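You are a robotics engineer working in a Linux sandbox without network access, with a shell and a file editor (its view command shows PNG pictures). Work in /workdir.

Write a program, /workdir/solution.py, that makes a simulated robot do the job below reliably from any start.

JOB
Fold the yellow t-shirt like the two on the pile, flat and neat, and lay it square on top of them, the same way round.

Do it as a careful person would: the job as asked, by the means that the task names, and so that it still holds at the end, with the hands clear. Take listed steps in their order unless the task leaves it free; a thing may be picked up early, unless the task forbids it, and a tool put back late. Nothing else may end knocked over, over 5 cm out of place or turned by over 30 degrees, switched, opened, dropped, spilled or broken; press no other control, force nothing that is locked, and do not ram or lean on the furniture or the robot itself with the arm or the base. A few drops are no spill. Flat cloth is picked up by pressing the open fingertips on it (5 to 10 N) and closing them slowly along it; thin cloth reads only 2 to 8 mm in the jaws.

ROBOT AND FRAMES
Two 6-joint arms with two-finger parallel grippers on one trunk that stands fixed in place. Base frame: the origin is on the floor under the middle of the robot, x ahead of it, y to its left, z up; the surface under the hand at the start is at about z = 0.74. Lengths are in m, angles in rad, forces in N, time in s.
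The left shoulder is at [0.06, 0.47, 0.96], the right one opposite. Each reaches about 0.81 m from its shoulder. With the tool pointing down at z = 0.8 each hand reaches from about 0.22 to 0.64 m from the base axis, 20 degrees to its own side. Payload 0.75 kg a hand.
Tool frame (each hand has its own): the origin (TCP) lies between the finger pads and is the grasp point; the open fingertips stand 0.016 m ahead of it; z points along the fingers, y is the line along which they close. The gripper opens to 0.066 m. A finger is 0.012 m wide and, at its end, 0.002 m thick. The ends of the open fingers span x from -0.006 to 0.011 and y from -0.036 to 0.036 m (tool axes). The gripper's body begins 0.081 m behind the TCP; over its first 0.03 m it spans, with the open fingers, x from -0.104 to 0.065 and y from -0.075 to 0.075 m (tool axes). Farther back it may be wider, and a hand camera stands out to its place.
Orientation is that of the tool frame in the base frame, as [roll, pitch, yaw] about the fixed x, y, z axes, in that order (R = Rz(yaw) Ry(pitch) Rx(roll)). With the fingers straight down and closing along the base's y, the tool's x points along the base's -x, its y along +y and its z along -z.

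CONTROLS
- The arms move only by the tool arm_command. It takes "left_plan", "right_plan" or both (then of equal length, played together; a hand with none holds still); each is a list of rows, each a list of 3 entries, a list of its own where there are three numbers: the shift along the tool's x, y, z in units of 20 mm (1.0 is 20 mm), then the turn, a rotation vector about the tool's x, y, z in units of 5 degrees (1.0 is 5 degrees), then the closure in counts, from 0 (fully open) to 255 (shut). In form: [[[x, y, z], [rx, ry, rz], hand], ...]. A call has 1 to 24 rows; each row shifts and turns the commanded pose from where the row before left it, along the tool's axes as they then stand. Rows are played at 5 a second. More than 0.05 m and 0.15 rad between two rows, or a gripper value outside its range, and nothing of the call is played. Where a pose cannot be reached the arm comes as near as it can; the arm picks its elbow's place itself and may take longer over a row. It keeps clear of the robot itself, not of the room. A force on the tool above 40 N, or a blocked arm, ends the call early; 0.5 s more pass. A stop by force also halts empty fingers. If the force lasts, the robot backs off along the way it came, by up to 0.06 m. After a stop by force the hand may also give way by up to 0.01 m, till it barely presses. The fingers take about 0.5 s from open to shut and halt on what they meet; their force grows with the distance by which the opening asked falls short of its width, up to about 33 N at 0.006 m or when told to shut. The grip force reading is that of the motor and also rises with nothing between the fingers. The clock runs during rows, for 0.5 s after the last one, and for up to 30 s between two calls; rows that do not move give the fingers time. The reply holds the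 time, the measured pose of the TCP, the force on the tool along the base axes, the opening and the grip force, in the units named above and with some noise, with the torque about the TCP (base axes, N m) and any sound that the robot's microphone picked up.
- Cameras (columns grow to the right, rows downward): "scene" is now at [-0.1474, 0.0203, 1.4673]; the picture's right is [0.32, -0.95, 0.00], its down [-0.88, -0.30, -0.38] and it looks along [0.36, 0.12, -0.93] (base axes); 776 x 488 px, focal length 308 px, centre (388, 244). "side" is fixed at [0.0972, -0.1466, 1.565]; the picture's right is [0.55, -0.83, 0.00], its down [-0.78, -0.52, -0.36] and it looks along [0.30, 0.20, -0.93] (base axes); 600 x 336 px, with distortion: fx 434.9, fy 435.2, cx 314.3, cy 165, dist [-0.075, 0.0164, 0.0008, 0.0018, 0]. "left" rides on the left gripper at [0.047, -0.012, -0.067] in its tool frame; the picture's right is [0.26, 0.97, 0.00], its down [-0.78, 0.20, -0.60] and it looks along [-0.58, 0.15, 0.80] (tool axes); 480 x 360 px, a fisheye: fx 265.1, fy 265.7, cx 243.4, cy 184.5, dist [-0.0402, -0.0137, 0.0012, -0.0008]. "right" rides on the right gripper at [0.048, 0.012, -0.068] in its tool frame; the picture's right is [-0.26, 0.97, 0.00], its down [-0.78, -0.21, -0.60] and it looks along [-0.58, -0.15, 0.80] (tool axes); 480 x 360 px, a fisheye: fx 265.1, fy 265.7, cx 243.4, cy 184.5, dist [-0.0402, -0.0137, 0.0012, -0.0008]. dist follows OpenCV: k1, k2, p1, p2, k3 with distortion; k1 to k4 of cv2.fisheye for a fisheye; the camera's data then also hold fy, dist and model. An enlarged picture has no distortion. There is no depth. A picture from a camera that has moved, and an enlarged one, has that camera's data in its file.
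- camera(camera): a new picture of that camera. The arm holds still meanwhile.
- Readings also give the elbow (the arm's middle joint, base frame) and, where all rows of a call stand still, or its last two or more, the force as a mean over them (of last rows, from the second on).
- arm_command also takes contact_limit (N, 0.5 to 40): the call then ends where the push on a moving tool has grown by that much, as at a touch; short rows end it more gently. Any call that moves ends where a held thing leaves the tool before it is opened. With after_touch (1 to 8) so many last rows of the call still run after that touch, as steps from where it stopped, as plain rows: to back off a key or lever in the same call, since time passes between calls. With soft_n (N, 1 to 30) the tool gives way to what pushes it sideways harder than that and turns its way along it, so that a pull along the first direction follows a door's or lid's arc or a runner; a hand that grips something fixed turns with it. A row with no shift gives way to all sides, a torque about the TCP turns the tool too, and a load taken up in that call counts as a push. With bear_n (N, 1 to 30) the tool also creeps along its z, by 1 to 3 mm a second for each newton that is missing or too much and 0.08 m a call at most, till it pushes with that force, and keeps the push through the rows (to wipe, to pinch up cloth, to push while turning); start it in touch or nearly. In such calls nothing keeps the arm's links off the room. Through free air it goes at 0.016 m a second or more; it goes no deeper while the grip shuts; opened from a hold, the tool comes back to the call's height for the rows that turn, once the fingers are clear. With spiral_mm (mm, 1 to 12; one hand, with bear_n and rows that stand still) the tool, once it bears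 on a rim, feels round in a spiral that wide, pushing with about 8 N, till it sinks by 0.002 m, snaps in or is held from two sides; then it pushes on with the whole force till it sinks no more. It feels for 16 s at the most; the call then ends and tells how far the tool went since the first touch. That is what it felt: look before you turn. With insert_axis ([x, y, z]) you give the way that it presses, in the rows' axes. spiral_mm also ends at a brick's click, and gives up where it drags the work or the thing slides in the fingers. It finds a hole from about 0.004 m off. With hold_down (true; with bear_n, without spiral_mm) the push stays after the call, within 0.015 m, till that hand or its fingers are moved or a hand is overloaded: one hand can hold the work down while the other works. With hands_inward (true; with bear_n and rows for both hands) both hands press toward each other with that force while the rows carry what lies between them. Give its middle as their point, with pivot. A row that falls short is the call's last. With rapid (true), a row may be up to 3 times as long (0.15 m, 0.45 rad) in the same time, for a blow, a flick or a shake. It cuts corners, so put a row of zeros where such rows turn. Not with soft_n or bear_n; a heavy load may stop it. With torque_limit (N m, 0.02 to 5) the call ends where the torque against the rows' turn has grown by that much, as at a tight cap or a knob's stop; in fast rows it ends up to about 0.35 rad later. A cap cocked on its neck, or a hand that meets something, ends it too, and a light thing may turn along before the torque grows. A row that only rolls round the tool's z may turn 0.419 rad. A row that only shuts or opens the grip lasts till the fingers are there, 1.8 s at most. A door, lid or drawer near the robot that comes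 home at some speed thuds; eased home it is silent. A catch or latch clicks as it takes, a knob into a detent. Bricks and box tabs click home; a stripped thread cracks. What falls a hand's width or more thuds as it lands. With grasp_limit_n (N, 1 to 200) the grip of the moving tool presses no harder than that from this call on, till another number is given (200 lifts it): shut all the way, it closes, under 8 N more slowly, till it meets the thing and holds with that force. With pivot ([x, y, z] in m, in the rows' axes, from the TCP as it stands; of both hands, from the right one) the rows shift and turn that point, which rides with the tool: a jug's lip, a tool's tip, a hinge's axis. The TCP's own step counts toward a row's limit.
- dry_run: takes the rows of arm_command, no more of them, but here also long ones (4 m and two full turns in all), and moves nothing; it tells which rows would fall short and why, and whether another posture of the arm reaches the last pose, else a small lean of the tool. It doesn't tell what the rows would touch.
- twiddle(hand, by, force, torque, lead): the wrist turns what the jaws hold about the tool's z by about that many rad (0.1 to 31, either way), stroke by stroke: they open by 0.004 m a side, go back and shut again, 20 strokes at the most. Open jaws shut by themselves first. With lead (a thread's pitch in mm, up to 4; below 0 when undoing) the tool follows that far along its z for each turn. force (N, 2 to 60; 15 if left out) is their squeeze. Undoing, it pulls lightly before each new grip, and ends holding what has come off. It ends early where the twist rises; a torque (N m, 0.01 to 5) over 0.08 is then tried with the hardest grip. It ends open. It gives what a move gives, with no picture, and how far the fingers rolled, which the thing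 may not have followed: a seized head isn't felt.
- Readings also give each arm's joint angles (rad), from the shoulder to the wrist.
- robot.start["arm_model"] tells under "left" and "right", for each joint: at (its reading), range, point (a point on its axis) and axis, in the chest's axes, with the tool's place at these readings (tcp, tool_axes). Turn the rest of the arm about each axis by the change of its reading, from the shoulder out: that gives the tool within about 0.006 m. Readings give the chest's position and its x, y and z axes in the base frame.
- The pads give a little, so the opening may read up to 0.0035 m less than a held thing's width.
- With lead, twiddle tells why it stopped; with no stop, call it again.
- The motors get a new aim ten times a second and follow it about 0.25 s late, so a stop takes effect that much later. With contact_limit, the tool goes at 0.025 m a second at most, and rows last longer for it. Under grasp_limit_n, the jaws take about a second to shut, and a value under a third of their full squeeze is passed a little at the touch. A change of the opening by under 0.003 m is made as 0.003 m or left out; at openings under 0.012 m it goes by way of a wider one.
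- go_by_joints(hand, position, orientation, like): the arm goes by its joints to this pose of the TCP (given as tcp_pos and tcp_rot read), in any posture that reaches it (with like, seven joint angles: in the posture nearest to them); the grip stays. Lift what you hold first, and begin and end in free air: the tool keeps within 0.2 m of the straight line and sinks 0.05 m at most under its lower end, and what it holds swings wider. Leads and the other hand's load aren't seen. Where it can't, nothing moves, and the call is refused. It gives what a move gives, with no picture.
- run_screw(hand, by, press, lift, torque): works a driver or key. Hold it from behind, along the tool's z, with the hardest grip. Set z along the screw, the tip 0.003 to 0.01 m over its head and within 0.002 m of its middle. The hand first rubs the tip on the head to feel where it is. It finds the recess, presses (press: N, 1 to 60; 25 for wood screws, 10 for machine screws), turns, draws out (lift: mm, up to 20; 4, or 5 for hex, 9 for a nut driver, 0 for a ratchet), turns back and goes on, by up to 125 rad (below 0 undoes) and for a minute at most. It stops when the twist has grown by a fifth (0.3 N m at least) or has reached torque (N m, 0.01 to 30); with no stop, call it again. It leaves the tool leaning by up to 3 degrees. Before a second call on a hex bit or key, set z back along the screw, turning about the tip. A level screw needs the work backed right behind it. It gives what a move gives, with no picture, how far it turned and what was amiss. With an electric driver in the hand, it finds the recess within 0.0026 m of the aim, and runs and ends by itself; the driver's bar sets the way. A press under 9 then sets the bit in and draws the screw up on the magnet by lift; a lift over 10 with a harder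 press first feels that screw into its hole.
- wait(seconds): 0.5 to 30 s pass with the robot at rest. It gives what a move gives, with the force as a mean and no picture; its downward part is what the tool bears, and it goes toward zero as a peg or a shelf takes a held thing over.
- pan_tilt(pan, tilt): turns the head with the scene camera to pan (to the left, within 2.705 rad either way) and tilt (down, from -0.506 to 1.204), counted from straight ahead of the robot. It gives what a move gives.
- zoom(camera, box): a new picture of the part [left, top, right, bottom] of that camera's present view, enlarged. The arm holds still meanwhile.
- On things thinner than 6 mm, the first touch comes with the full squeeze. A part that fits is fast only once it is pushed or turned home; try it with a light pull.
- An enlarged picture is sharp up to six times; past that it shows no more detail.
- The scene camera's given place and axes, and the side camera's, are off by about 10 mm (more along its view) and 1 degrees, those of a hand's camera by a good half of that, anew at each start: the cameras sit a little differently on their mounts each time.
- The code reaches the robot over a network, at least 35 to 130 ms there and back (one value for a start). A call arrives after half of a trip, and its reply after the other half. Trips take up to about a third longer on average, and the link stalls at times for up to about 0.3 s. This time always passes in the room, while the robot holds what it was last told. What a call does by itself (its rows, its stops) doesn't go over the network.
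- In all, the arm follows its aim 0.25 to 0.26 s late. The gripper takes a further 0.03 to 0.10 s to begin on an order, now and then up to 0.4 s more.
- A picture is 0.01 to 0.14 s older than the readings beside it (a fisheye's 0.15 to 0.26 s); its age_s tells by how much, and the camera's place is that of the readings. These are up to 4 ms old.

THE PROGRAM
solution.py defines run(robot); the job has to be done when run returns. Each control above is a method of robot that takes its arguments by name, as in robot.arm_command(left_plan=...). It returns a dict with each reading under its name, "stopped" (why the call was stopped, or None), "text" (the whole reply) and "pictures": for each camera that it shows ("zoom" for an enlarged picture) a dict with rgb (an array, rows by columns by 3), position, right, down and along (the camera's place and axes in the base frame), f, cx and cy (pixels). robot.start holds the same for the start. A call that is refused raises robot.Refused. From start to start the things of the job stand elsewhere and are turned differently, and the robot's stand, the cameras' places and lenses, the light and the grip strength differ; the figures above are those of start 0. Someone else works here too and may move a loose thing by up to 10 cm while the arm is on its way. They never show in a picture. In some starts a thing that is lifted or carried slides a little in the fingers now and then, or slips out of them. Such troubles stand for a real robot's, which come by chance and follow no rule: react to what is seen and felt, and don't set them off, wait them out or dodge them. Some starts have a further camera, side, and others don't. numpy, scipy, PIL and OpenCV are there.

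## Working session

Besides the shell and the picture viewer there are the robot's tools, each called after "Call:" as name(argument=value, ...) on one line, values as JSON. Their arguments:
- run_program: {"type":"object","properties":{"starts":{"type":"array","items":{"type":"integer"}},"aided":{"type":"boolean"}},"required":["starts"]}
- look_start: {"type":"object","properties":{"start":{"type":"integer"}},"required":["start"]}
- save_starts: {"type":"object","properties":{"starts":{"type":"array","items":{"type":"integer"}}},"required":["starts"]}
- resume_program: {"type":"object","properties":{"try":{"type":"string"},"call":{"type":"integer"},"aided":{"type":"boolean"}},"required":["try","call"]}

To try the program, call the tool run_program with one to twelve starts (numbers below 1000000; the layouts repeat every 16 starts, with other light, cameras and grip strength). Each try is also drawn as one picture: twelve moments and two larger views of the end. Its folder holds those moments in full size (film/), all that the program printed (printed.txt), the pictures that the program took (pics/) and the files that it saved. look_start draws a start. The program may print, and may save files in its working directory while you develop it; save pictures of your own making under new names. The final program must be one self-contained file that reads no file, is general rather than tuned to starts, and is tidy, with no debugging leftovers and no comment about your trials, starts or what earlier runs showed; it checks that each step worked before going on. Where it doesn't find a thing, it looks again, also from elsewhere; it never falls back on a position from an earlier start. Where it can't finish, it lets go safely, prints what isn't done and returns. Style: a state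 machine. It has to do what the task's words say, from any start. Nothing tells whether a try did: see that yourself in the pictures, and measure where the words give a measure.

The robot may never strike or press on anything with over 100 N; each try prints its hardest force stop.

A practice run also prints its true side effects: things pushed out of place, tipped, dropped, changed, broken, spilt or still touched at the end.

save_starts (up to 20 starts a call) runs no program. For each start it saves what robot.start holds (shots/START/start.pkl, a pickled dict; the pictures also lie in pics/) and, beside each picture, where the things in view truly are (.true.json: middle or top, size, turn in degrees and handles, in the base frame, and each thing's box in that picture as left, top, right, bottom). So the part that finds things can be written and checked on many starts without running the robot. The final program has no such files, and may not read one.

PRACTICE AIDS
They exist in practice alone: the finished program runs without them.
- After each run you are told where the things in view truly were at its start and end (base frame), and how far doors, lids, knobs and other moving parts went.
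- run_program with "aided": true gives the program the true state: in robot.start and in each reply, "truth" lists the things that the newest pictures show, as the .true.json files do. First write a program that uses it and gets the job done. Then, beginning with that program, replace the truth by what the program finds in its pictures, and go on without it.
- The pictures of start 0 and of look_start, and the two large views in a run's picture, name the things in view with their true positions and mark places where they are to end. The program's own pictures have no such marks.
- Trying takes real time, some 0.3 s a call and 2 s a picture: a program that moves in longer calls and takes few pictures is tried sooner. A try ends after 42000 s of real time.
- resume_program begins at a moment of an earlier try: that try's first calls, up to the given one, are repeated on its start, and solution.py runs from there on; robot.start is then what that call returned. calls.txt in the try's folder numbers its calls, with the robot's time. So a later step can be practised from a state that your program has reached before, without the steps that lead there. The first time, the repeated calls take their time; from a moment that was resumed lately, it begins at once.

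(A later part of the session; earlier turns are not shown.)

```bash
cd /workdir/dev; cat src/f_machine.py | sed -n 1,345p
```

```text
# ---------------------------------------------------------------- the job

PARKED = {"left": Waypoint(at([0.24, 0.5], 0.27), tool_rotation(-0.7, 0.3)),
          "right": Waypoint(at([0.24, -0.5], 0.27), tool_rotation(0.7, 0.3))}
HEAD_POSES = ((0.0, 0.85), (0.0, 1.0), (-0.25, 0.9), (0.25, 0.9))
PRESS_FORCE = 12.0                              # how hard a pinching hand presses
PRESS_DEPTHS = (0.006, 0.011)                   # and how far under the table it may aim for that
RETRY_ROLLS = (0.0, 0.06, -0.06, 0.11)          # a pinch misses where the hand leans and one finger stays in the air
SLEEVE_SPAN = 0.39
DEEP_PLEAT = 0.095                              # so much shorter, a laid shirt may hide a pleat under its shoulders
PILE_ROOM = 0.025                               # that the fingers need beside the pile
STRIP_WIDTHS = (0.142, 0.171)                   # between which a good strip's width lies
# How far the hands pitch inward for a strip's width: that keeps its tucked sides from swinging out.
TOE_IN = ((0.147, 0.17), (0.15, 0.6))
SIZE_TOLERANCE, STICKING_TOLERANCE = 0.025, 0.015
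MOST_FAILURES, MOST_OPENINGS, MOST_TUCKS, MOST_PUSHES = 8, 10, 3, 3


def letting_go(tip, way, sweep=0.025, opening=0.022):
    """Waypoints that open the fingers a little, stroke the pinched edge flat along way, and rise."""
    return [Waypoint(tip + np.r_[way * sweep * share, rise], None, opening)
            for share, rise in ((0.15, 0.0), (0.45, 0.0), (0.8, 0.0), (1.0, 0.01), (1.0, 0.04), (1.0, 0.08))]


class Folder:
    """The state machine: each state is a method that returns the next one."""

    def __init__(self, robot):
        self.robot = robot
        self.arms = Arms(robot)
        self.head_poses, self.choices = itertools.cycle(HEAD_POSES), itertools.cycle((max, min))
        self.overview = self.correction = self.table = None
        self.pile = self.shift = self.home = None   # the pile, how it is to be slid, and where it stood before
        self.shirt = self.frame = self.collar = self.open_sides = self.ends = self.width = None
        self.spot = self.span = self.side = self.rots = None    # how the hands lay what they hold
        self.lookout = self.assess              # the state that looks again after a failure
        self.failures = self.openings = self.tucks = self.pushes = 0
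        self.seemed_moved = self.was_drawn_out = self.held_pleat = self.is_stacked = False
        self.undone = "the shirt is not folded"

    # ------------------------------------------------------------ looking

    def zoom(self, corners):
        """An enlarged picture that holds these points."""
        view = View(self.overview, self.correction)
        pixels = view.pixel(corners)
        limit = np.array(view.rgb.shape[1::-1]) - 1
        box = np.r_[np.clip(pixels.min(0), 0, limit - 20), np.clip(pixels.max(0), 20, limit)]
        picture = self.robot.zoom(camera="scene", box=[int(edge) for edge in box])["pictures"]["zoom"]
        return View(picture, self.correction)

    def zoom_on(self, centre, half, height=0.0):
        return self.zoom([at(centre + half * np.array([i, j]), height) for i in (-1, 1) for j in (-1, 1)])

    def zoom_on_table(self):
        return self.zoom([at([x, y], 0.0) for x, y in ((0.35, 0.66), (0.35, -0.66), (0.12, 0.0), (1.0, 0.0))])

    def park(self, hands=HANDS, opening=0.032):
        tips = {hand: self.arms.aim[hand].tip for hand in hands}
        for hand in filter(self.arms.is_twisted, hands):
            self.lift(max(tips[hand][2] - TABLE_Z, 0.17), [hand])
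            self.arms.go_by_joints(hand, PARKED[hand])
            tips[hand] = PARKED[hand].tip
        self.arms.move({hand: [Waypoint(at(tip, max(tip[2] - TABLE_Z, 0.1))), PARKED[hand]._replace(opening=opening)]
                        for hand, tip in tips.items()})

    def pile_in(self, wide):
        rough = find_pile(wide, [0.5, 0.0], 0.65, 0.003)
        return rough and find_pile(self.zoom_on(rough.frame.origin, 0.16, 0.03), rough.frame.origin, 0.17, 0.00125)

    def see_pile(self, wide):
        pile = self.pile_in(wide)
        if not pile:
            raise NotFound("the pile is not in view")
        self.pile, self.shift = pile, fetching_shift(self.table, pile)

    def look(self, height=0.004):
        """Takes the hands out of the way and finds the shirt anew."""
        self.park()
        wide = self.zoom_on_table()
        outline = Shirt(Plan(wide, [0.5, 0.0], 0.65, 0.004, height)).outline
        centre, half = (outline.min(0) + outline.max(0)) / 2, np.ptp(outline, axis=0).max() / 2 + 0.05
        self.shirt = Shirt(Plan(self.zoom_on(centre, half - 0.02, height), centre, half, 0.00125, height))
        show(self)  #D
        return wide

    def see_packet(self):
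        """The folded shirt as it lies on the pile."""
        self.look(PILE_HEIGHT + PACKET_HEIGHT / 2)
        return Box(true_outline(self.shirt.plan, self.shirt.outline, PACKET_HEIGHT), self.pile.frame.v)

    def sight_fingertips(self, wide, clearance, x, half):
        """Shows both shut hands to the camera against bare table, near x and half to each side."""
        middles = np.array([[x + dx, y] for dx in np.arange(0, 0.11, 0.02) for y in (0.03, 0.07, -0.02, -0.07, -0.12)])
        tips = np.array([[at(middle + [0, side * half], 0.12) for side in SIDES] for middle in middles])
        bare = np.minimum(clearance(wide.place(wide.pixel(tips), 0.0)).min(1), 0.06)
        reach = np.min([best_margin(hand, tips[:, i, :2], 0.0) for i, hand in enumerate(HANDS)], 0)
        tips = tips[(bare + np.minimum(reach - 0.02, 0) * 10).argmax()]
        self.arms.move({hand: [Waypoint(tip, tool_rotation(-side * 1.25, 0.6), 0.0)]
                        for hand, side, tip in zip(HANDS, SIDES, tips)})
        view = self.zoom_on(tips.mean(0)[:2], half + 0.1, 0.12)
        pixels = {hand: find_fingertip(view, self.arms.measured(hand)) for hand in HANDS}
        return [(hand, self.arms.measured(hand).tip, view.picture, pixel)
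                for hand, pixel in pixels.items() if pixel is not None]

    # ------------------------------------------------------------ handling

    def for_both(self, grips):
        """Two grips, each given to the hand that is better placed for it."""
        choices = [dict(zip(HANDS, order)) for order in (grips, grips[::-1])]
        choices = [c for c in choices if (c["left"].meet - c["right"].meet)[1] > -0.03]
        rated = [(choose_postures(choice, self.pile), choice) for choice in choices]
        rated = [(cost_of(postures.values()), choice) for postures, choice in rated if postures]
        if not rated:
            raise OutOfReach("the shirt lies out of reach")
        return min(rated, key=lambda item: item[0])[1]

    def pinch(self, grips):
        """Pinches up the cloth, after a last look that it still lies there."""
        chosen = choose_postures(grips, self.pile)
        if not chosen:
            raise OutOfReach("the shirt lies out of reach")
        log("   pinch", *[f"{h} meet {grips[h].meet} place {p.place} cost {p.cost:.2f} fingers {p.rot.apply(UP)} y {p.rot.apply([0, 1, 0])}" for h, p in chosen.items()])  #D
        self.arms.move({hand: [Waypoint(at(place, 0.09), rot, grips[hand].width), Waypoint(at(place, 0.045), rot)]
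                        for hand, (_, place, rot) in chosen.items()})
        centre, half = self.shirt.plan.centre, self.shirt.plan.count * self.shirt.plan.cell
        self.seemed_moved = not self.seemed_moved and self.shirt.has_moved(
            Plan(self.zoom_on(centre, half), centre, half, 0.002, 0.004))
        if self.seemed_moved:
            raise StepFailed("the shirt seems to have been moved")
        drift = {hand: 0.7 * self.arms.lag(hand)[:2] for hand in grips}
        strokes = dict.fromkeys(grips)
        for retry, roll in enumerate(RETRY_ROLLS):
            shifts = {hand: retry * grips[hand].step - drift[hand] for hand in strokes
                      if not self.arms.holds(hand, grips[hand].least)}
            if not shifts:
                break
            if retry:
                log("   RETRY", list(shifts))  #D
                rots = {hand: Rotation.from_rotvec(np.r_[left_of(grips[hand].across), 0.0] * roll) * chosen[hand].rot
                        for hand in shifts}
                self.press({hand: strokes[hand][::-1] for hand in shifts}, 0.016)
                self.arms.move({hand: [Waypoint(None, rot, grips[hand].width)] for hand, rot in rots.items()})
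            self.touch_down({hand: at(chosen[hand].place + shift, grips[hand].width / 2 * np.sin(grips[hand].roll))
                             for hand, shift in shifts.items()})
            log("   roll", *[f"{h} {np.degrees(self.arms.measured(h).rot.apply([0, 1, 0])[2] * np.sign(self.arms.measured(h).rot.apply([0, 1, 0])[:2] @ grips[h].across)):.1f} T{self.arms.reading[h + '_ft_torque']}" for h in shifts])  #D
            strokes = {hand: self.shutting(hand, grips[hand].meet + shift, grips[hand].roll)
                       for hand, shift in shifts.items()}
            self.press(strokes, 0.03)
        self.check_hold(grips)

    def touch_down(self, tips):
        """Lowers open fingers in small steps until each hand bears on the table."""
        arms = self.arms
        for rises in ((0.02, 0.012, 0.007), (0.002,), (-0.002,), (-0.007,), (-0.012,), (-0.017,)):
            with contextlib.suppress(StepFailed):
                arms.move({hand: [Waypoint(tip + rise * UP) for rise in rises] for hand, tip in tips.items()})
            tips = {hand: tip for hand, tip in tips.items()
                    if rises[-1] > 0 and arms.lag(hand)[2] < 0.009 and arms.bearing(hand) < 9
                    or arms.height(hand) > 0.01 and arms.bearing(hand) < 3.5}

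    def shutting(self, hand, meet, roll):
        """Waypoints that press the fingertips down, the less far the stiffer the arm, and shut them toward meet."""
        start, _, opening = self.arms.aim[hand]
        lag, bearing = self.arms.lag(hand)[2], self.arms.bearing(hand)
        depth = np.clip(PRESS_FORCE * max(lag, 0.003) / max(bearing, 1), *PRESS_DEPTHS)
        level = self.arms.height(hand) - max(depth, lag + 0.001 * (6 - max(bearing, 0)))
        sinking = opening / 2 * np.sin(roll) - 0.003
        log(f"   depth {hand} {depth:.4f} {self.arms.height(hand) - level:.4f}")  #D
        return [Waypoint(at(meet * share + start[:2] * (1 - share), level - sinking * share),
                         opening=opening * (1 - share))
                for share in (0.0, 0.0, 0.0, 0.2, 0.4, 0.6, 0.8, 1.0)]

    def press(self, strokes, height):
        """Plays strokes along the table and rises; where the force gets too high, the rest is played more lightly."""
        for relief in (0.0, 0.003, 0.006):
            with contextlib.suppress(StepFailed):
                return self.arms.move({hand: [point._replace(tip=point.tip + relief * UP) for point in stroke]
                                       + [Waypoint(at(stroke[-1].tip, height))] for hand, stroke in strokes.items()})
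            done = min(np.argmin([abs(point.opening - self.arms.measured(hand).opening) for point in stroke])
                       for hand, stroke in strokes.items())
            strokes = {hand: stroke[done:] for hand, stroke in strokes.items()}
        raise StepFailed("the fingers could not be pressed on the cloth")

    def check_hold(self, hands=HANDS):
        for hand in hands:
            if not self.arms.holds(hand):
                raise StepFailed(f"the {hand} hand holds no cloth")

    def lift(self, height, hands=HANDS):
        self.arms.move({hand: [Waypoint(at(self.arms.aim[hand].tip, height))] for hand in hands})

    def let_go(self, ways, **how):
        self.arms.move({hand: letting_go(self.arms.aim[hand].tip, way, **how) for hand, way in ways.items()})

    def carry(self, path, hands=HANDS):
        """The hands, their span apart across the spot's axis, go through (v, height) along it."""
        spot, routes = self.spot, {}
        for (hand, side), own in zip(sides_for(spot.v).items(), SIDES):
            rot = tool_rotation(angle_of(-side * spot.u) + own * 0.17, 0.35)
            routes[hand] = [Waypoint(at(spot.world([side * self.span / 2, v]), height), rot) for v, height in path]
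        self.arms.move({hand: routes[hand] for hand in hands})

    def along_crease(self, path, speed=0.24):
        """The hands at the crease's ends go through (u, height), each given for both or for each of them."""
        routes = {}
        for i, (hand, end) in enumerate(zip(self.rots, (-1, 1))):
            v = CREASE_MIDDLE + end * self.span / 2
            own = [[np.broadcast_to(value, 2)[i] for value in point] for point in path]
            routes[hand] = [Waypoint(at(self.spot.world([self.side * u, v]), height), self.rots[hand])
                            for u, height in own]
        self.arms.move(routes, speed)
        self.check_hold()

    def let_go_crease(self):
        outward = 1.5 * self.side * self.spot.u
        self.let_go({hand: unit(outward + end * self.spot.v) for hand, end in zip(self.rots, (-1, 1))})

    def hold_fold(self, frame, path, speed=0.24, slope=0.0):
        """The hands at the fold go through (v, height) in a frame; slope is how much too high the left one runs."""
        turn = Rotation.from_rotvec(UP * wrap(angle_of(frame.v) - angle_of(self.frame.v)))
        routes = {}
        for (hand, side), own in zip(sides_for(frame.v).items(), SIDES):
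            tips = [at(frame.world([side * self.span / 2, v]), height - own * slope / 2) for v, height in path]
            routes[hand] = [Waypoint(tip, swung(hand, tip, turn * self.rots[hand])) for tip in tips]
        self.arms.move(routes, speed)

    def push_pile(self, goal):
        """Slides the pile sideways to a goal frame with the open fingertips of the nearer hand, low on its side."""
        frame = self.pile.frame
        side = np.sign(frame.local(goal.origin)[0])
        hand = nearer_hand(frame.origin)

        def beside(frame, gap, height):
            return at(frame.world([-side * (self.pile.size[0] / 2 + 0.004 + gap), 0.0]), height)

        ahead = azimuth(hand, beside(frame, 0.0, 0.0))
        halfway = tool_rotation(ahead + wrap(angle_of(side * frame.u) - ahead) / 2, 0.5)
        first, last = (tool_rotation(angle_of(side * each.u), 0.5) for each in (frame, goal))
        self.pushes += 1
        self.arms.move({hand: [Waypoint(beside(frame, 0.05, 0.2), halfway, 0.06),
                               Waypoint(beside(frame, 0.05, 0.11), first), Waypoint(beside(frame, 0.05, 0.02))]})
        pushed = Waypoint(beside(goal, 0.0, 0.007), last)
        self.arms.move({hand: [Waypoint(beside(frame, 0.04, 0.007)), pushed, pushed]}, 0.08)
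        self.arms.move({hand: [Waypoint(beside(goal, 0.04, 0.025)), Waypoint(beside(goal, 0.05, 0.11)),
                               Waypoint(beside(goal, 0.05, 0.2), halfway)]})
        self.pile.frame = goal

    # ------------------------------------------------------------ states: opening the shirt

    def survey(self):
        """Finds the table, then sets the camera right by where it sees the fingertips."""
        pan, tilt = next(self.head_poses)
        self.robot.pan_tilt(pan=pan, tilt=tilt)
        self.park(opening=0.0)
        self.overview = self.robot.camera(camera="scene")["pictures"]["scene"]
        self.correction = np.zeros(6)
        wide = self.zoom_on_table()
        plan = Plan(wide, [0.5, 0.0], 0.65, 0.004, 0.0)
        pile = find_pile(wide, [0.5, 0.0], 0.65, 0.003)
        if not pile:
            raise NotFound("the pile is not in view")
        table = find_table(plan, pile.frame.origin)
        room = plan.cell * ndimage.distance_transform_edt(plan.fill(table) & (yellow_mask(plan) + blue_mask(plan) == 0))
        sightings = []
        for x, half in ((0.52, 0.11), (0.36, 0.13), (0.45, 0.09), (0.3, 0.1)):
            sightings += self.sight_fingertips(wide, lambda xy: plan.read(room, xy), x, half)
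            solution = solve_camera(sightings)
            if solution:
                self.correction, offsets = solution
                self.arms.shift_readings(offsets)
                corners = wide.pixel([at(corner, 0.0) for corner in table])
                self.table = View(wide.picture, self.correction).place(corners, 0.0)
                return self.lookout
        raise NotFound("the fingertips were not seen clearly")

    def assess(self):
        """Sees whether the shirt lies open and face up, with its hem and collar free."""
        self.see_pile(self.look())
        hem = self.shirt.match(HEM_PATTERN)
        log(f"   hem {hem.score:.2f} area {self.shirt.area:.3f} print", self.shirt.shows_print, "frame", hem.frame.origin, hem.frame.v)  #D
        self.frame = hem.frame if hem.score > 0.7 and self.shirt.area > 0.048 else None
        if self.frame:
            collar = self.shirt.collar(hem.frame)
            log(f"   collar {collar.score:.4f} at", hem.frame.local(collar.frame.origin), collar.frame.v)  #D
            self.collar, self.open_sides = collar.frame, SIDES
            if self.held_pleat and hem.frame.local(collar.frame.origin)[1] > DEEP_PLEAT:
                self.held_pleat = False
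                return self.hang_by_hem
            if collar.score > 0.005 and self.shirt.shows_print and self.shirt.area > 0.06:
                return self.hang_by_crease
        return self.choose_opening

    def choose_opening(self):
        """Chooses where to take a shirt that does not lie open."""
        self.openings += 1
        if self.openings > MOST_OPENINGS:
            raise GiveUp("the shirt could not be spread flat, so it is not folded")
        self.ends = self.shirt.sleeve_ends(self.frame)
        if self.frame and not (self.ends and self.shirt.shows_print):
            return self.hang_by_hem
        if not self.ends and self.was_drawn_out:
            self.ends = self.shirt.neighbouring_corners(next(self.choices))
        elif not self.ends:
            self.ends = self.shirt.limb_ends()
        self.was_drawn_out = False
        return self.hang_by_ends if self.ends else self.open_heap

    def open_heap(self):
        """Takes the shirt by its two far ends; of the nearer one, which is seen better, it takes less."""
        ends = self.shirt.far_ends()
        if depth_in(self.pile.corners(PILE_ROOM), [end for end, _ in ends]).max() > 0:
            return self.draw_off_pile
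        self.pinch(self.for_both([end_grip(end, out, depth) for (end, out), depth in zip(ends, (0.01, 0.015))]))
        return self.spread

    def draw_off_pile(self):
        """Drags a heap by its free end until the fingers have room between its other end and the pile."""
        end, out = max(self.shirt.far_ends(), key=lambda item: np.linalg.norm(item[0] - self.pile.frame.origin))
        hand, way = nearer_hand(end), unit(end - self.pile.frame.origin)
        self.pinch({hand: end_grip(end, out, 0.01)})
        self.arms.move({hand: [Waypoint(at(end + 0.08 * way, 0.02))]}, 0.12)
        self.let_go({hand: way})
        return self.assess

    def hang_by_ends(self):
        """Takes the shirt by the ends of its sleeves, or by two other corners that lie free."""
        self.pinch(self.for_both([edge_grip(end, self.shirt.way_out(end), 0.022) for end in self.ends]))
        return self.spread

    def spread(self):
        """Draws the hands apart in the air; where the shirt is taut too soon, slack lets it fall open."""
        self.spot = opening_spot(self.table, self.pile, SLEEVE_SPAN)
        log("   spot", self.spot.origin, self.spot.v)  #D
        self.span = np.clip(self.arms.span(), 0.24, SLEEVE_SPAN)
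        self.lift(0.13)
        for _ in range(3):
            self.carry([(-0.25, 0.3), (-0.25, 0.34)])
            while self.span < SLEEVE_SPAN and self.arms.span() > self.span - 0.02:
                self.span = min(self.span + (0.03 if self.arms.span() > self.span - 0.01 else 0.015), SLEEVE_SPAN)
                self.carry([(-0.25, 0.34)])
            keep(self.zoom_on(self.spot.world([0, -0.25]), 0.25, 0.25).rgb, "hang"); log("   span", self.arms.span(), self.span)  #D
            self.check_hold()
            if self.arms.span() > SLEEVE_SPAN - 0.025:
                return self.lay_open
```

```bash
cd /workdir/dev; cat src/f_machine.py | sed -n 346,680p
```

```text
            self.span = 0.24
            self.carry([(-0.25, 0.4), (-0.2, 0.33), (-0.25, 0.4)])
        return self.recover

    def lay_open(self):
        """Lays the hanging shirt on its back, its collar away from the robot."""
        self.carry(LAY_OPEN)
        self.let_go({"left": self.spot.u, "right": -self.spot.u})
        self.was_drawn_out = True
        return self.assess

    def hang_by_hem(self):
        """Hangs the shirt from the corners of its hem, so that its top unfolds, and lays it down again."""
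        frame, grips = self.frame, []
        for side in SIDES:
            place = frame.world([side * HEM_GRIP, self.shirt.end_edge(frame, 1, side * HEM_GRIP) - 0.03])
            grips.append(crease_grip(place, frame.v, -side * frame.u, 0.9))
        self.pinch(self.for_both(grips))
        self.spot, self.span = hem_spot(self.table, self.pile), self.arms.span() + 0.004
        log("   spot", self.spot.origin, self.spot.v, self.span)  #D
        self.lift(0.1)
        self.carry([(0.2, 0.3), (0.12, 0.42)])
        keep(self.zoom_on(self.spot.world([0, 0.15]), 0.25, 0.25).rgb, "hang")  #D
        self.check_hold()
        self.carry([(-0.02, 0.41), (-0.02, 0.38), (0.035, 0.33), (LENGTH - 0.05, 0.04), (LENGTH - 0.02, 0.015)])
        self.let_go({hand: self.spot.v for hand in HANDS})
        return self.assess

    # ------------------------------------------------------------ states: folding the sides under

    def crease_grips(self, slack, side, collar_hand, hem_hand):
        grips = {}
        for hand, frame, end, station in ((collar_hand, self.collar, -1, 0.06),
                                          (hem_hand, self.frame, 1, LENGTH - 0.04)):
            u = side * np.clip(self.shirt.side_edge(frame, side, station, station)[0] - 0.014, 0.055, CREASE_GRIP)
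            place = frame.world([u, self.shirt.end_edge(frame, end, u) - end * 0.023])
            grips[hand] = crease_grip(place, -side * frame.u, -end * frame.v, slack)
        return grips

    def edge_grips(self, side, collar_hand, hem_hand):
        frame, grips = self.frame, {}
        for hand, end in ((collar_hand, -1), (hem_hand, 1)):
            v = self.shirt.end_edge(frame, end, side * 0.04) - end * 0.035
            place = frame.world([side * (self.shirt.side_edge(frame, side, v, v)[0] - 0.025), v])
            grips[hand] = loose_grip(place, frame.v, -side * frame.u)
        return grips

    def take_lengthwise(self, sides, grips_for, spot_for):
        """Pinches both ends of the side that suits the hands best; tells whether there was a way to do so."""
        options = []
        for side, hands in itertools.product(sides, (HANDS, HANDS[::-1])):
            grips = grips_for(side, *hands)
            postures = choose_postures(grips, self.pile)
            if postures and (grips["left"].meet - grips["right"].meet)[1] > -0.1:
                spot, cost = spot_for(self.table, self.pile, side, *hands)
                log("   option", side, hands[0], f"{cost_of(postures.values()):.2f} {cost:.2f}", spot.origin, spot.v)  #D
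                if spot.v @ self.frame.v > 0:
                    options.append((cost_of(postures.values()) + 10 * cost, side, grips, spot))
        if options:
            _, self.side, grips, self.spot = min(options, key=lambda option: option[0])
            self.pinch(grips)
            turn = Rotation.from_rotvec(UP * wrap(angle_of(self.spot.v) - angle_of(self.frame.v)))
            self.rots = {hand: turn * self.arms.aim[hand].rot for hand in grips}
            self.lookout = self.assess
        return bool(options)

    def hang_by_crease(self):
        """Takes the shirt at both ends of the line along which one side is to be folded under."""
        for slack in (CREASE_SLACK, 1.0, 1.5):
            if self.take_lengthwise(self.open_sides, functools.partial(self.crease_grips, slack), strip_spot):
                return self.stretch_crease
        return self.choose_opening if self.open_sides == SIDES else self.assess

    def stretch_crease(self):
        """Draws the crease out just over the table, then lets the shirt hang from it and draws it taut."""
        self.lift(0.08)
        for span in np.linspace(max(self.arms.span(), CREASE_SPAN - 0.054), CREASE_SPAN, 4):
            self.span = span
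            self.along_crease([(0.04, 0.08)])
            if self.arms.span() < span - 0.02 and self.openings < MOST_OPENINGS:
                return self.drop_crease
        self.along_crease([(0.04, 0.2), TUCK[0]])
        while self.arms.span() > self.span - 0.014 and self.span < LENGTH - 0.02:
            self.span += 0.014
            self.along_crease(TUCK[:1])
        log("   span", self.arms.span(), "asked", self.span)  #D
        return self.tuck_sides

    def drop_crease(self):
        """Lets go of a crease that is taut too soon: a hand holds a hidden pleat, so the shirt is to be spread anew."""
        self.span, self.openings, self.held_pleat = self.arms.span() - 0.01, self.openings + 1, True
        self.along_crease([(0.01, 0.05), (-0.02, 0.02)])
        self.let_go_crease()
        if self.open_sides != SIDES:
            return self.assess
        self.look()
        self.ends = self.shirt.widest_points(self.spot)
        return self.hang_by_ends

    def tuck_sides(self):
        """Lays the far side down, the body over it, and the held side under the body."""
        self.along_crease([(u, height + TUCK_EXTRA) for u, height in TUCK[1:TUCK_TURN]]
                          + [(u + TUCK_EXTRA, height) for u, height in TUCK[TUCK_TURN:]], 0.18)
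        self.lookout, self.tucks = self.check_strip, self.tucks + 1
        self.let_go_crease()
        return self.check_strip

    def check_strip(self):
        """Measures the strip; a crooked one is tucked anew."""
        self.see_pile(self.look(0.008))
        box = Box(self.shirt.outline, self.spot.v)
        self.frame = Frame(box.frame.world([0.0, box.frame.local(box.outline)[:, 1].min()]), box.frame.v)
        self.width, length = box.size
        edges = np.array([self.shirt.side_edge(self.frame, side, 0.06, LENGTH - 0.04) for side in SIDES])
        log("   strip", box.size, self.frame.origin, self.frame.v, "ends", *[f"{self.shirt.end_edge(self.frame, e, 0.0):.3f}" for e in (-1, 1)])  #D
        for edge in edges: log("   edge", (1000 * edge[::3]).round())  #D
        collar = self.shirt.collar(self.frame); log("   strip collar", collar.score, self.frame.local(collar.frame.origin), "print", self.frame.local(self.shirt.print_centre))  #D
        if length < LENGTH - 0.05 or self.width > 2 * HALF_WIDTH - 0.05 or not self.shirt.shows_print:
            self.lookout = self.assess
            return self.assess
        bumps = max(from_line(edge).max() for edge in edges)
        off_middle = abs(self.frame.local(self.shirt.print_centre)[0] - PRINT_OFFSET)
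        log(f"   bumps {bumps:.3f} off middle {off_middle:.3f}")  #D
        taper = np.ptp(edges.sum(0)); log(f"   taper {taper:.3f}")  #D
        is_good = (STRIP_WIDTHS[0] < self.width < STRIP_WIDTHS[1] and np.ptp(edges.sum(0)) < 0.035
                   and bumps < 0.015 and off_middle < 0.025)
        is_good = is_good and self.tucks >= globals().get("FORCE_TUCKS", 0)  #D
        if not is_good and self.tucks < MOST_TUCKS:
            return self.hang_by_edge
        return self.fetch_pile if np.linalg.norm(self.shift) > 0.01 and self.pushes < MOST_PUSHES else self.take_strip

    def hang_by_edge(self):
        """Takes a crooked strip at both ends of one long edge; where it cannot, the strip stays as it is."""
        if self.take_lengthwise(SIDES, self.edge_grips, unfolding_spot):
            return self.unfold_side
        self.tucks = MOST_TUCKS
        return self.check_strip

    def unfold_side(self):
        """Lets the strip hang from its edge, so that the other side falls open, and lays it down so."""
        self.span = self.arms.span() + 0.03
        self.lift(0.08)
        self.along_crease([(-0.04, 0.22), UNFOLD[0]])
        self.along_crease(UNFOLD[1:], 0.18)
        self.let_go_crease()
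        return self.check_side

    def check_side(self):
        """Sees whether that side lies open, with a straight edge and the collar in its place."""
        self.see_pile(self.look())
        side, frame = -self.side, Box(self.shirt.outline, self.spot.v).frame
        hem = self.shirt.end_edge(frame, 1, 0.0)
        edge = self.shirt.side_edge(frame, side, hem - 0.16, hem - 0.04)
        self.frame = Frame(frame.world([side * (np.median(edge) - HALF_WIDTH), hem - LENGTH]), frame.v)
        self.collar, score = self.shirt.collar(self.frame)
        log("   side", (1000 * edge).round(), "collar", score, self.frame.local(self.collar.origin), "area", self.shirt.area)  #D
        if score > 0.005 and self.shirt.shows_print and np.ptp(edge) < 0.025:
            self.open_sides = [side]
            return self.hang_by_crease
        return self.assess

    # ------------------------------------------------------------ states: stacking

    def fetch_pile(self):
        """Slides the pile to where both hands reach over it."""
        self.home = self.home or self.pile.frame
        self.push_pile(Frame(self.pile.frame.origin + self.shift, self.pile.frame.v))
        return self.check_strip

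    def take_strip(self):
        """Takes the strip by both sides at half its length."""
        frame, grips = self.frame, {}
        for hand, side in sides_for(frame.v).items():
            edge = self.shirt.side_edge(frame, side, HALF_LENGTH - 0.01, HALF_LENGTH + 0.01).mean()
            grips[hand] = fold_grip(frame.world([side * (edge - 0.023), HALF_LENGTH]), frame.v, -side * frame.u)
        self.pinch(grips)
        self.span = np.linalg.norm(grips["left"].meet - grips["right"].meet) + 0.012
        toe_in = -np.r_[frame.v, 0.0] * np.interp(self.width, *TOE_IN)
        self.rots = {hand: Rotation.from_rotvec(side * toe_in) * self.arms.aim[hand].rot
                     for hand, side in sides_for(frame.v).items()}
        return self.lay_on_pile

    def lay_on_pile(self):
        """Lifts the strip, so that it hangs folded in half, and lays it on the pile, collar first."""
        self.lookout = self.assess
        self.hold_fold(self.frame, [(HALF_LENGTH, 0.15), (HALF_LENGTH, 0.27)])
        keep(self.zoom_on(self.frame.world([0, .2]), 0.14, 0.17).rgb, "packet")  #D
        seen = self.pile_in(self.zoom_on_table())
        if seen and np.abs(seen.size - self.pile.size).max() < 0.01 and seen.frame.v @ self.pile.frame.v > 0.8:
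            log("   pile again", seen.frame.origin - self.pile.frame.origin)  #D
            if np.linalg.norm(seen.frame.origin - self.pile.frame.origin) > 0.015:
                self.pile = seen
        pile, path = self.pile.frame, [(v, PILE_HEIGHT + height) for v, height in STACK]
        self.hold_fold(pile, path[:STACK_TOUCH])
        keep(self.zoom_on(pile.origin, 0.16, 0.15).rgb, "over"); dump("over", (self.zoom_on(pile.origin, 0.18, 0.1).picture, {h: tuple(self.arms.measured(h)) for h in HANDS}))  #D
        self.check_hold()
        try:
            self.hold_fold(pile, path[STACK_TOUCH:], 0.15, self.arms.height("left") - self.arms.height("right"))
        except StepFailed:
            if min(map(self.arms.height, HANDS)) > PILE_HEIGHT + 0.07:
                raise
        keep(self.zoom_on(pile.origin, 0.15, 0.06).rgb, "laid")  #D
        self.lookout = self.check_pile
        self.let_go({hand: side * pile.u for hand, side in sides_for(pile.v).items()}, sweep=0.045, opening=0.03)
        return self.flatten

    def flatten(self):
        """Pats down the ridge that the two grips have left along the fold."""
        self.see_packet(); dump("unpatted", self.shirt.plan.view.picture)  #D
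        frame, hand = self.pile.frame, nearer_hand(self.pile.frame.origin)
        side = sides_for(frame.v)[hand]
        self.park(set(HANDS) - {hand})
        rot = tool_rotation(angle_of(-side * frame.u), STEEPEST_PITCH)
        pats = [Waypoint(at(frame.world([side * u, RIDGE]), PILE_HEIGHT + height), rot)
                for u in (0.06, -0.06, -0.025, 0.025) for height in (0.07, 0.009, 0.009, 0.07)]
        self.arms.move({hand: [Waypoint(pats[0].tip + 0.05 * UP, rot)]})
        self.arms.move({hand: pats}, 0.12)
        return self.check_pile

    def check_pile(self):
        """Measures the folded shirt against the pile."""
        packet, pile = self.see_packet(), self.pile
        low, high = extent_of(packet.outline, pile.frame) - extent_of(pile.outline, pile.frame)
        sticking_out = -depth_in(packet.corners(), packet.outline).min()
        log("   result size", high - low, "low", low, "high", high, "turn", np.degrees(wrap(angle_of(packet.frame.v) - angle_of(pile.frame.v))).round(), f"out {sticking_out:.3f}")  #D
        log_packet(self)  #D
        self.is_stacked, self.undone = True, None
        if np.abs([low, high, high - low]).max() > SIZE_TOLERANCE:
            self.undone = "the folded shirt does not lie square on the pile"
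        if sticking_out > STICKING_TOLERANCE or not self.shirt.shows_print:
            self.undone = "the shirt on the pile is not folded neatly"
        return self.finish

    def finish(self):
        """Takes the hands away, once the pile stands where it stood."""
        self.lookout = self.finish
        if self.home:
            self.pushes = 0
            return self.return_pile
        self.park()
        return None

    def return_pile(self):
        """Slides the pile back, and again while it is seen beside its place."""
        home, self.home = self.home, None
        self.push_pile(home)
        if self.is_stacked:
            self.pile.frame = self.see_packet().frame
        else:
            self.see_pile(self.look())
        across, along = np.abs(self.pile.frame.local(home.origin))
        log("   home", self.pile.frame.local(home.origin), np.degrees(wrap(angle_of(home.v) - angle_of(self.pile.frame.v))))  #D
        if across > max(0.025, along) and self.pushes < MOST_PUSHES:
            self.home = home
            return self.return_pile
        if np.hypot(across, along) > 0.05:
            self.undone = self.undone or "the pile is not back in its place"
        return self.finish

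    # ------------------------------------------------------------ states: when a step has failed

    def draw_in(self):
        """Lifts the shirt with one hand, by an end that this hand reaches well."""
        options = []
        for end, hand in itertools.product(self.shirt.outline[::8], HANDS):
            grip = edge_grip(end, self.shirt.way_out(end), 0.022)
            for posture in postures_for(hand, grip, self.pile)[:1]:
                options.append((posture.cost - 15 * np.linalg.norm(end - self.shirt.centre), hand, grip))
        if not options:
            raise GiveUp("the shirt lies beyond the reach of both hands, so it is not folded")
        _, hand, grip = min(options, key=lambda option: option[0])
        self.lookout = self.assess
        self.pinch({hand: grip})
        self.lift(0.15, [hand])
        return self.recover

    def recover(self):
        """Lays down slack what hangs from the hands, drawn out over the table; one hand, unless they stand abreast."""
        hanging = [hand for hand in HANDS if self.arms.holds(hand) and self.arms.height(hand) > 0.1]
        if not hanging or not self.pile:
            return self.release
        self.spot = opening_spot(self.table, self.pile, SLEEVE_SPAN)
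        ahead, abreast, _ = self.arms.aim["left"].tip - self.arms.aim["right"].tip
        if len(hanging) == 2 and abreast > abs(ahead):
            self.span = self.arms.span() - 0.04
            self.carry([(-0.27, 0.32), (-0.22, 0.2), (-0.06, 0.025)])
        else:
            holder = max(hanging, key=lambda hand: self.arms.aim[hand].tip[0])
            self.park(set(HANDS) - {holder})
            for span, place in ((-0.15, (-0.1, 0.36)), (SLEEVE_SPAN, (-0.06, 0.025))):
                self.span = span
                self.carry([place], [holder])
        return self.release

    def release(self):
        """Opens both hands, takes them away, and looks again unless too much has failed."""
        for hand, side in zip(HANDS, SIDES):
            tip = self.arms.aim[hand].tip + [0.0, 0.025 * side, 0.03]
            raised = at(tip, max(tip[2] - TABLE_Z, 0.15))
            with contextlib.suppress(StepFailed):
                self.arms.move({hand: [Waypoint(opening=0.032), Waypoint(tip), Waypoint(raised)]})
        for hand in HANDS:
            self.arms.go_by_joints(hand, PARKED[hand])
        if self.failures >= MOST_FAILURES:
            return self.finish
        return self.lookout if self.table is not None else self.survey

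    def run(self):
        state = self.survey
        state = getattr(self, 'first', state)  #D
        while state and self.failures < MOST_FAILURES + 3:
            try:
                checkpoint(self, state)  #D
                state = state()
            except GiveUp as reason:
                self.undone, state = str(reason), self.finish
            except Exception as failure:        # whatever it was, the hands have to let go safely
                log("   FAILED", failure, '' if isinstance(failure, StepFailed) else __import__('traceback').format_exc())  #D
                print(f"{state.__name__} failed: {failure}")
                self.failures += 1
                if isinstance(failure, NotFound):
                    self.table = None
                if isinstance(failure, OutOfReach) and self.failures < MOST_FAILURES:
                    state = self.draw_in
                else:
                    state = self.release if state == self.recover else self.recover
        print(f"Not done: {self.undone}." if self.undone else "The shirt lies folded on the pile.")


def run(robot):
    Folder(robot).run()
```

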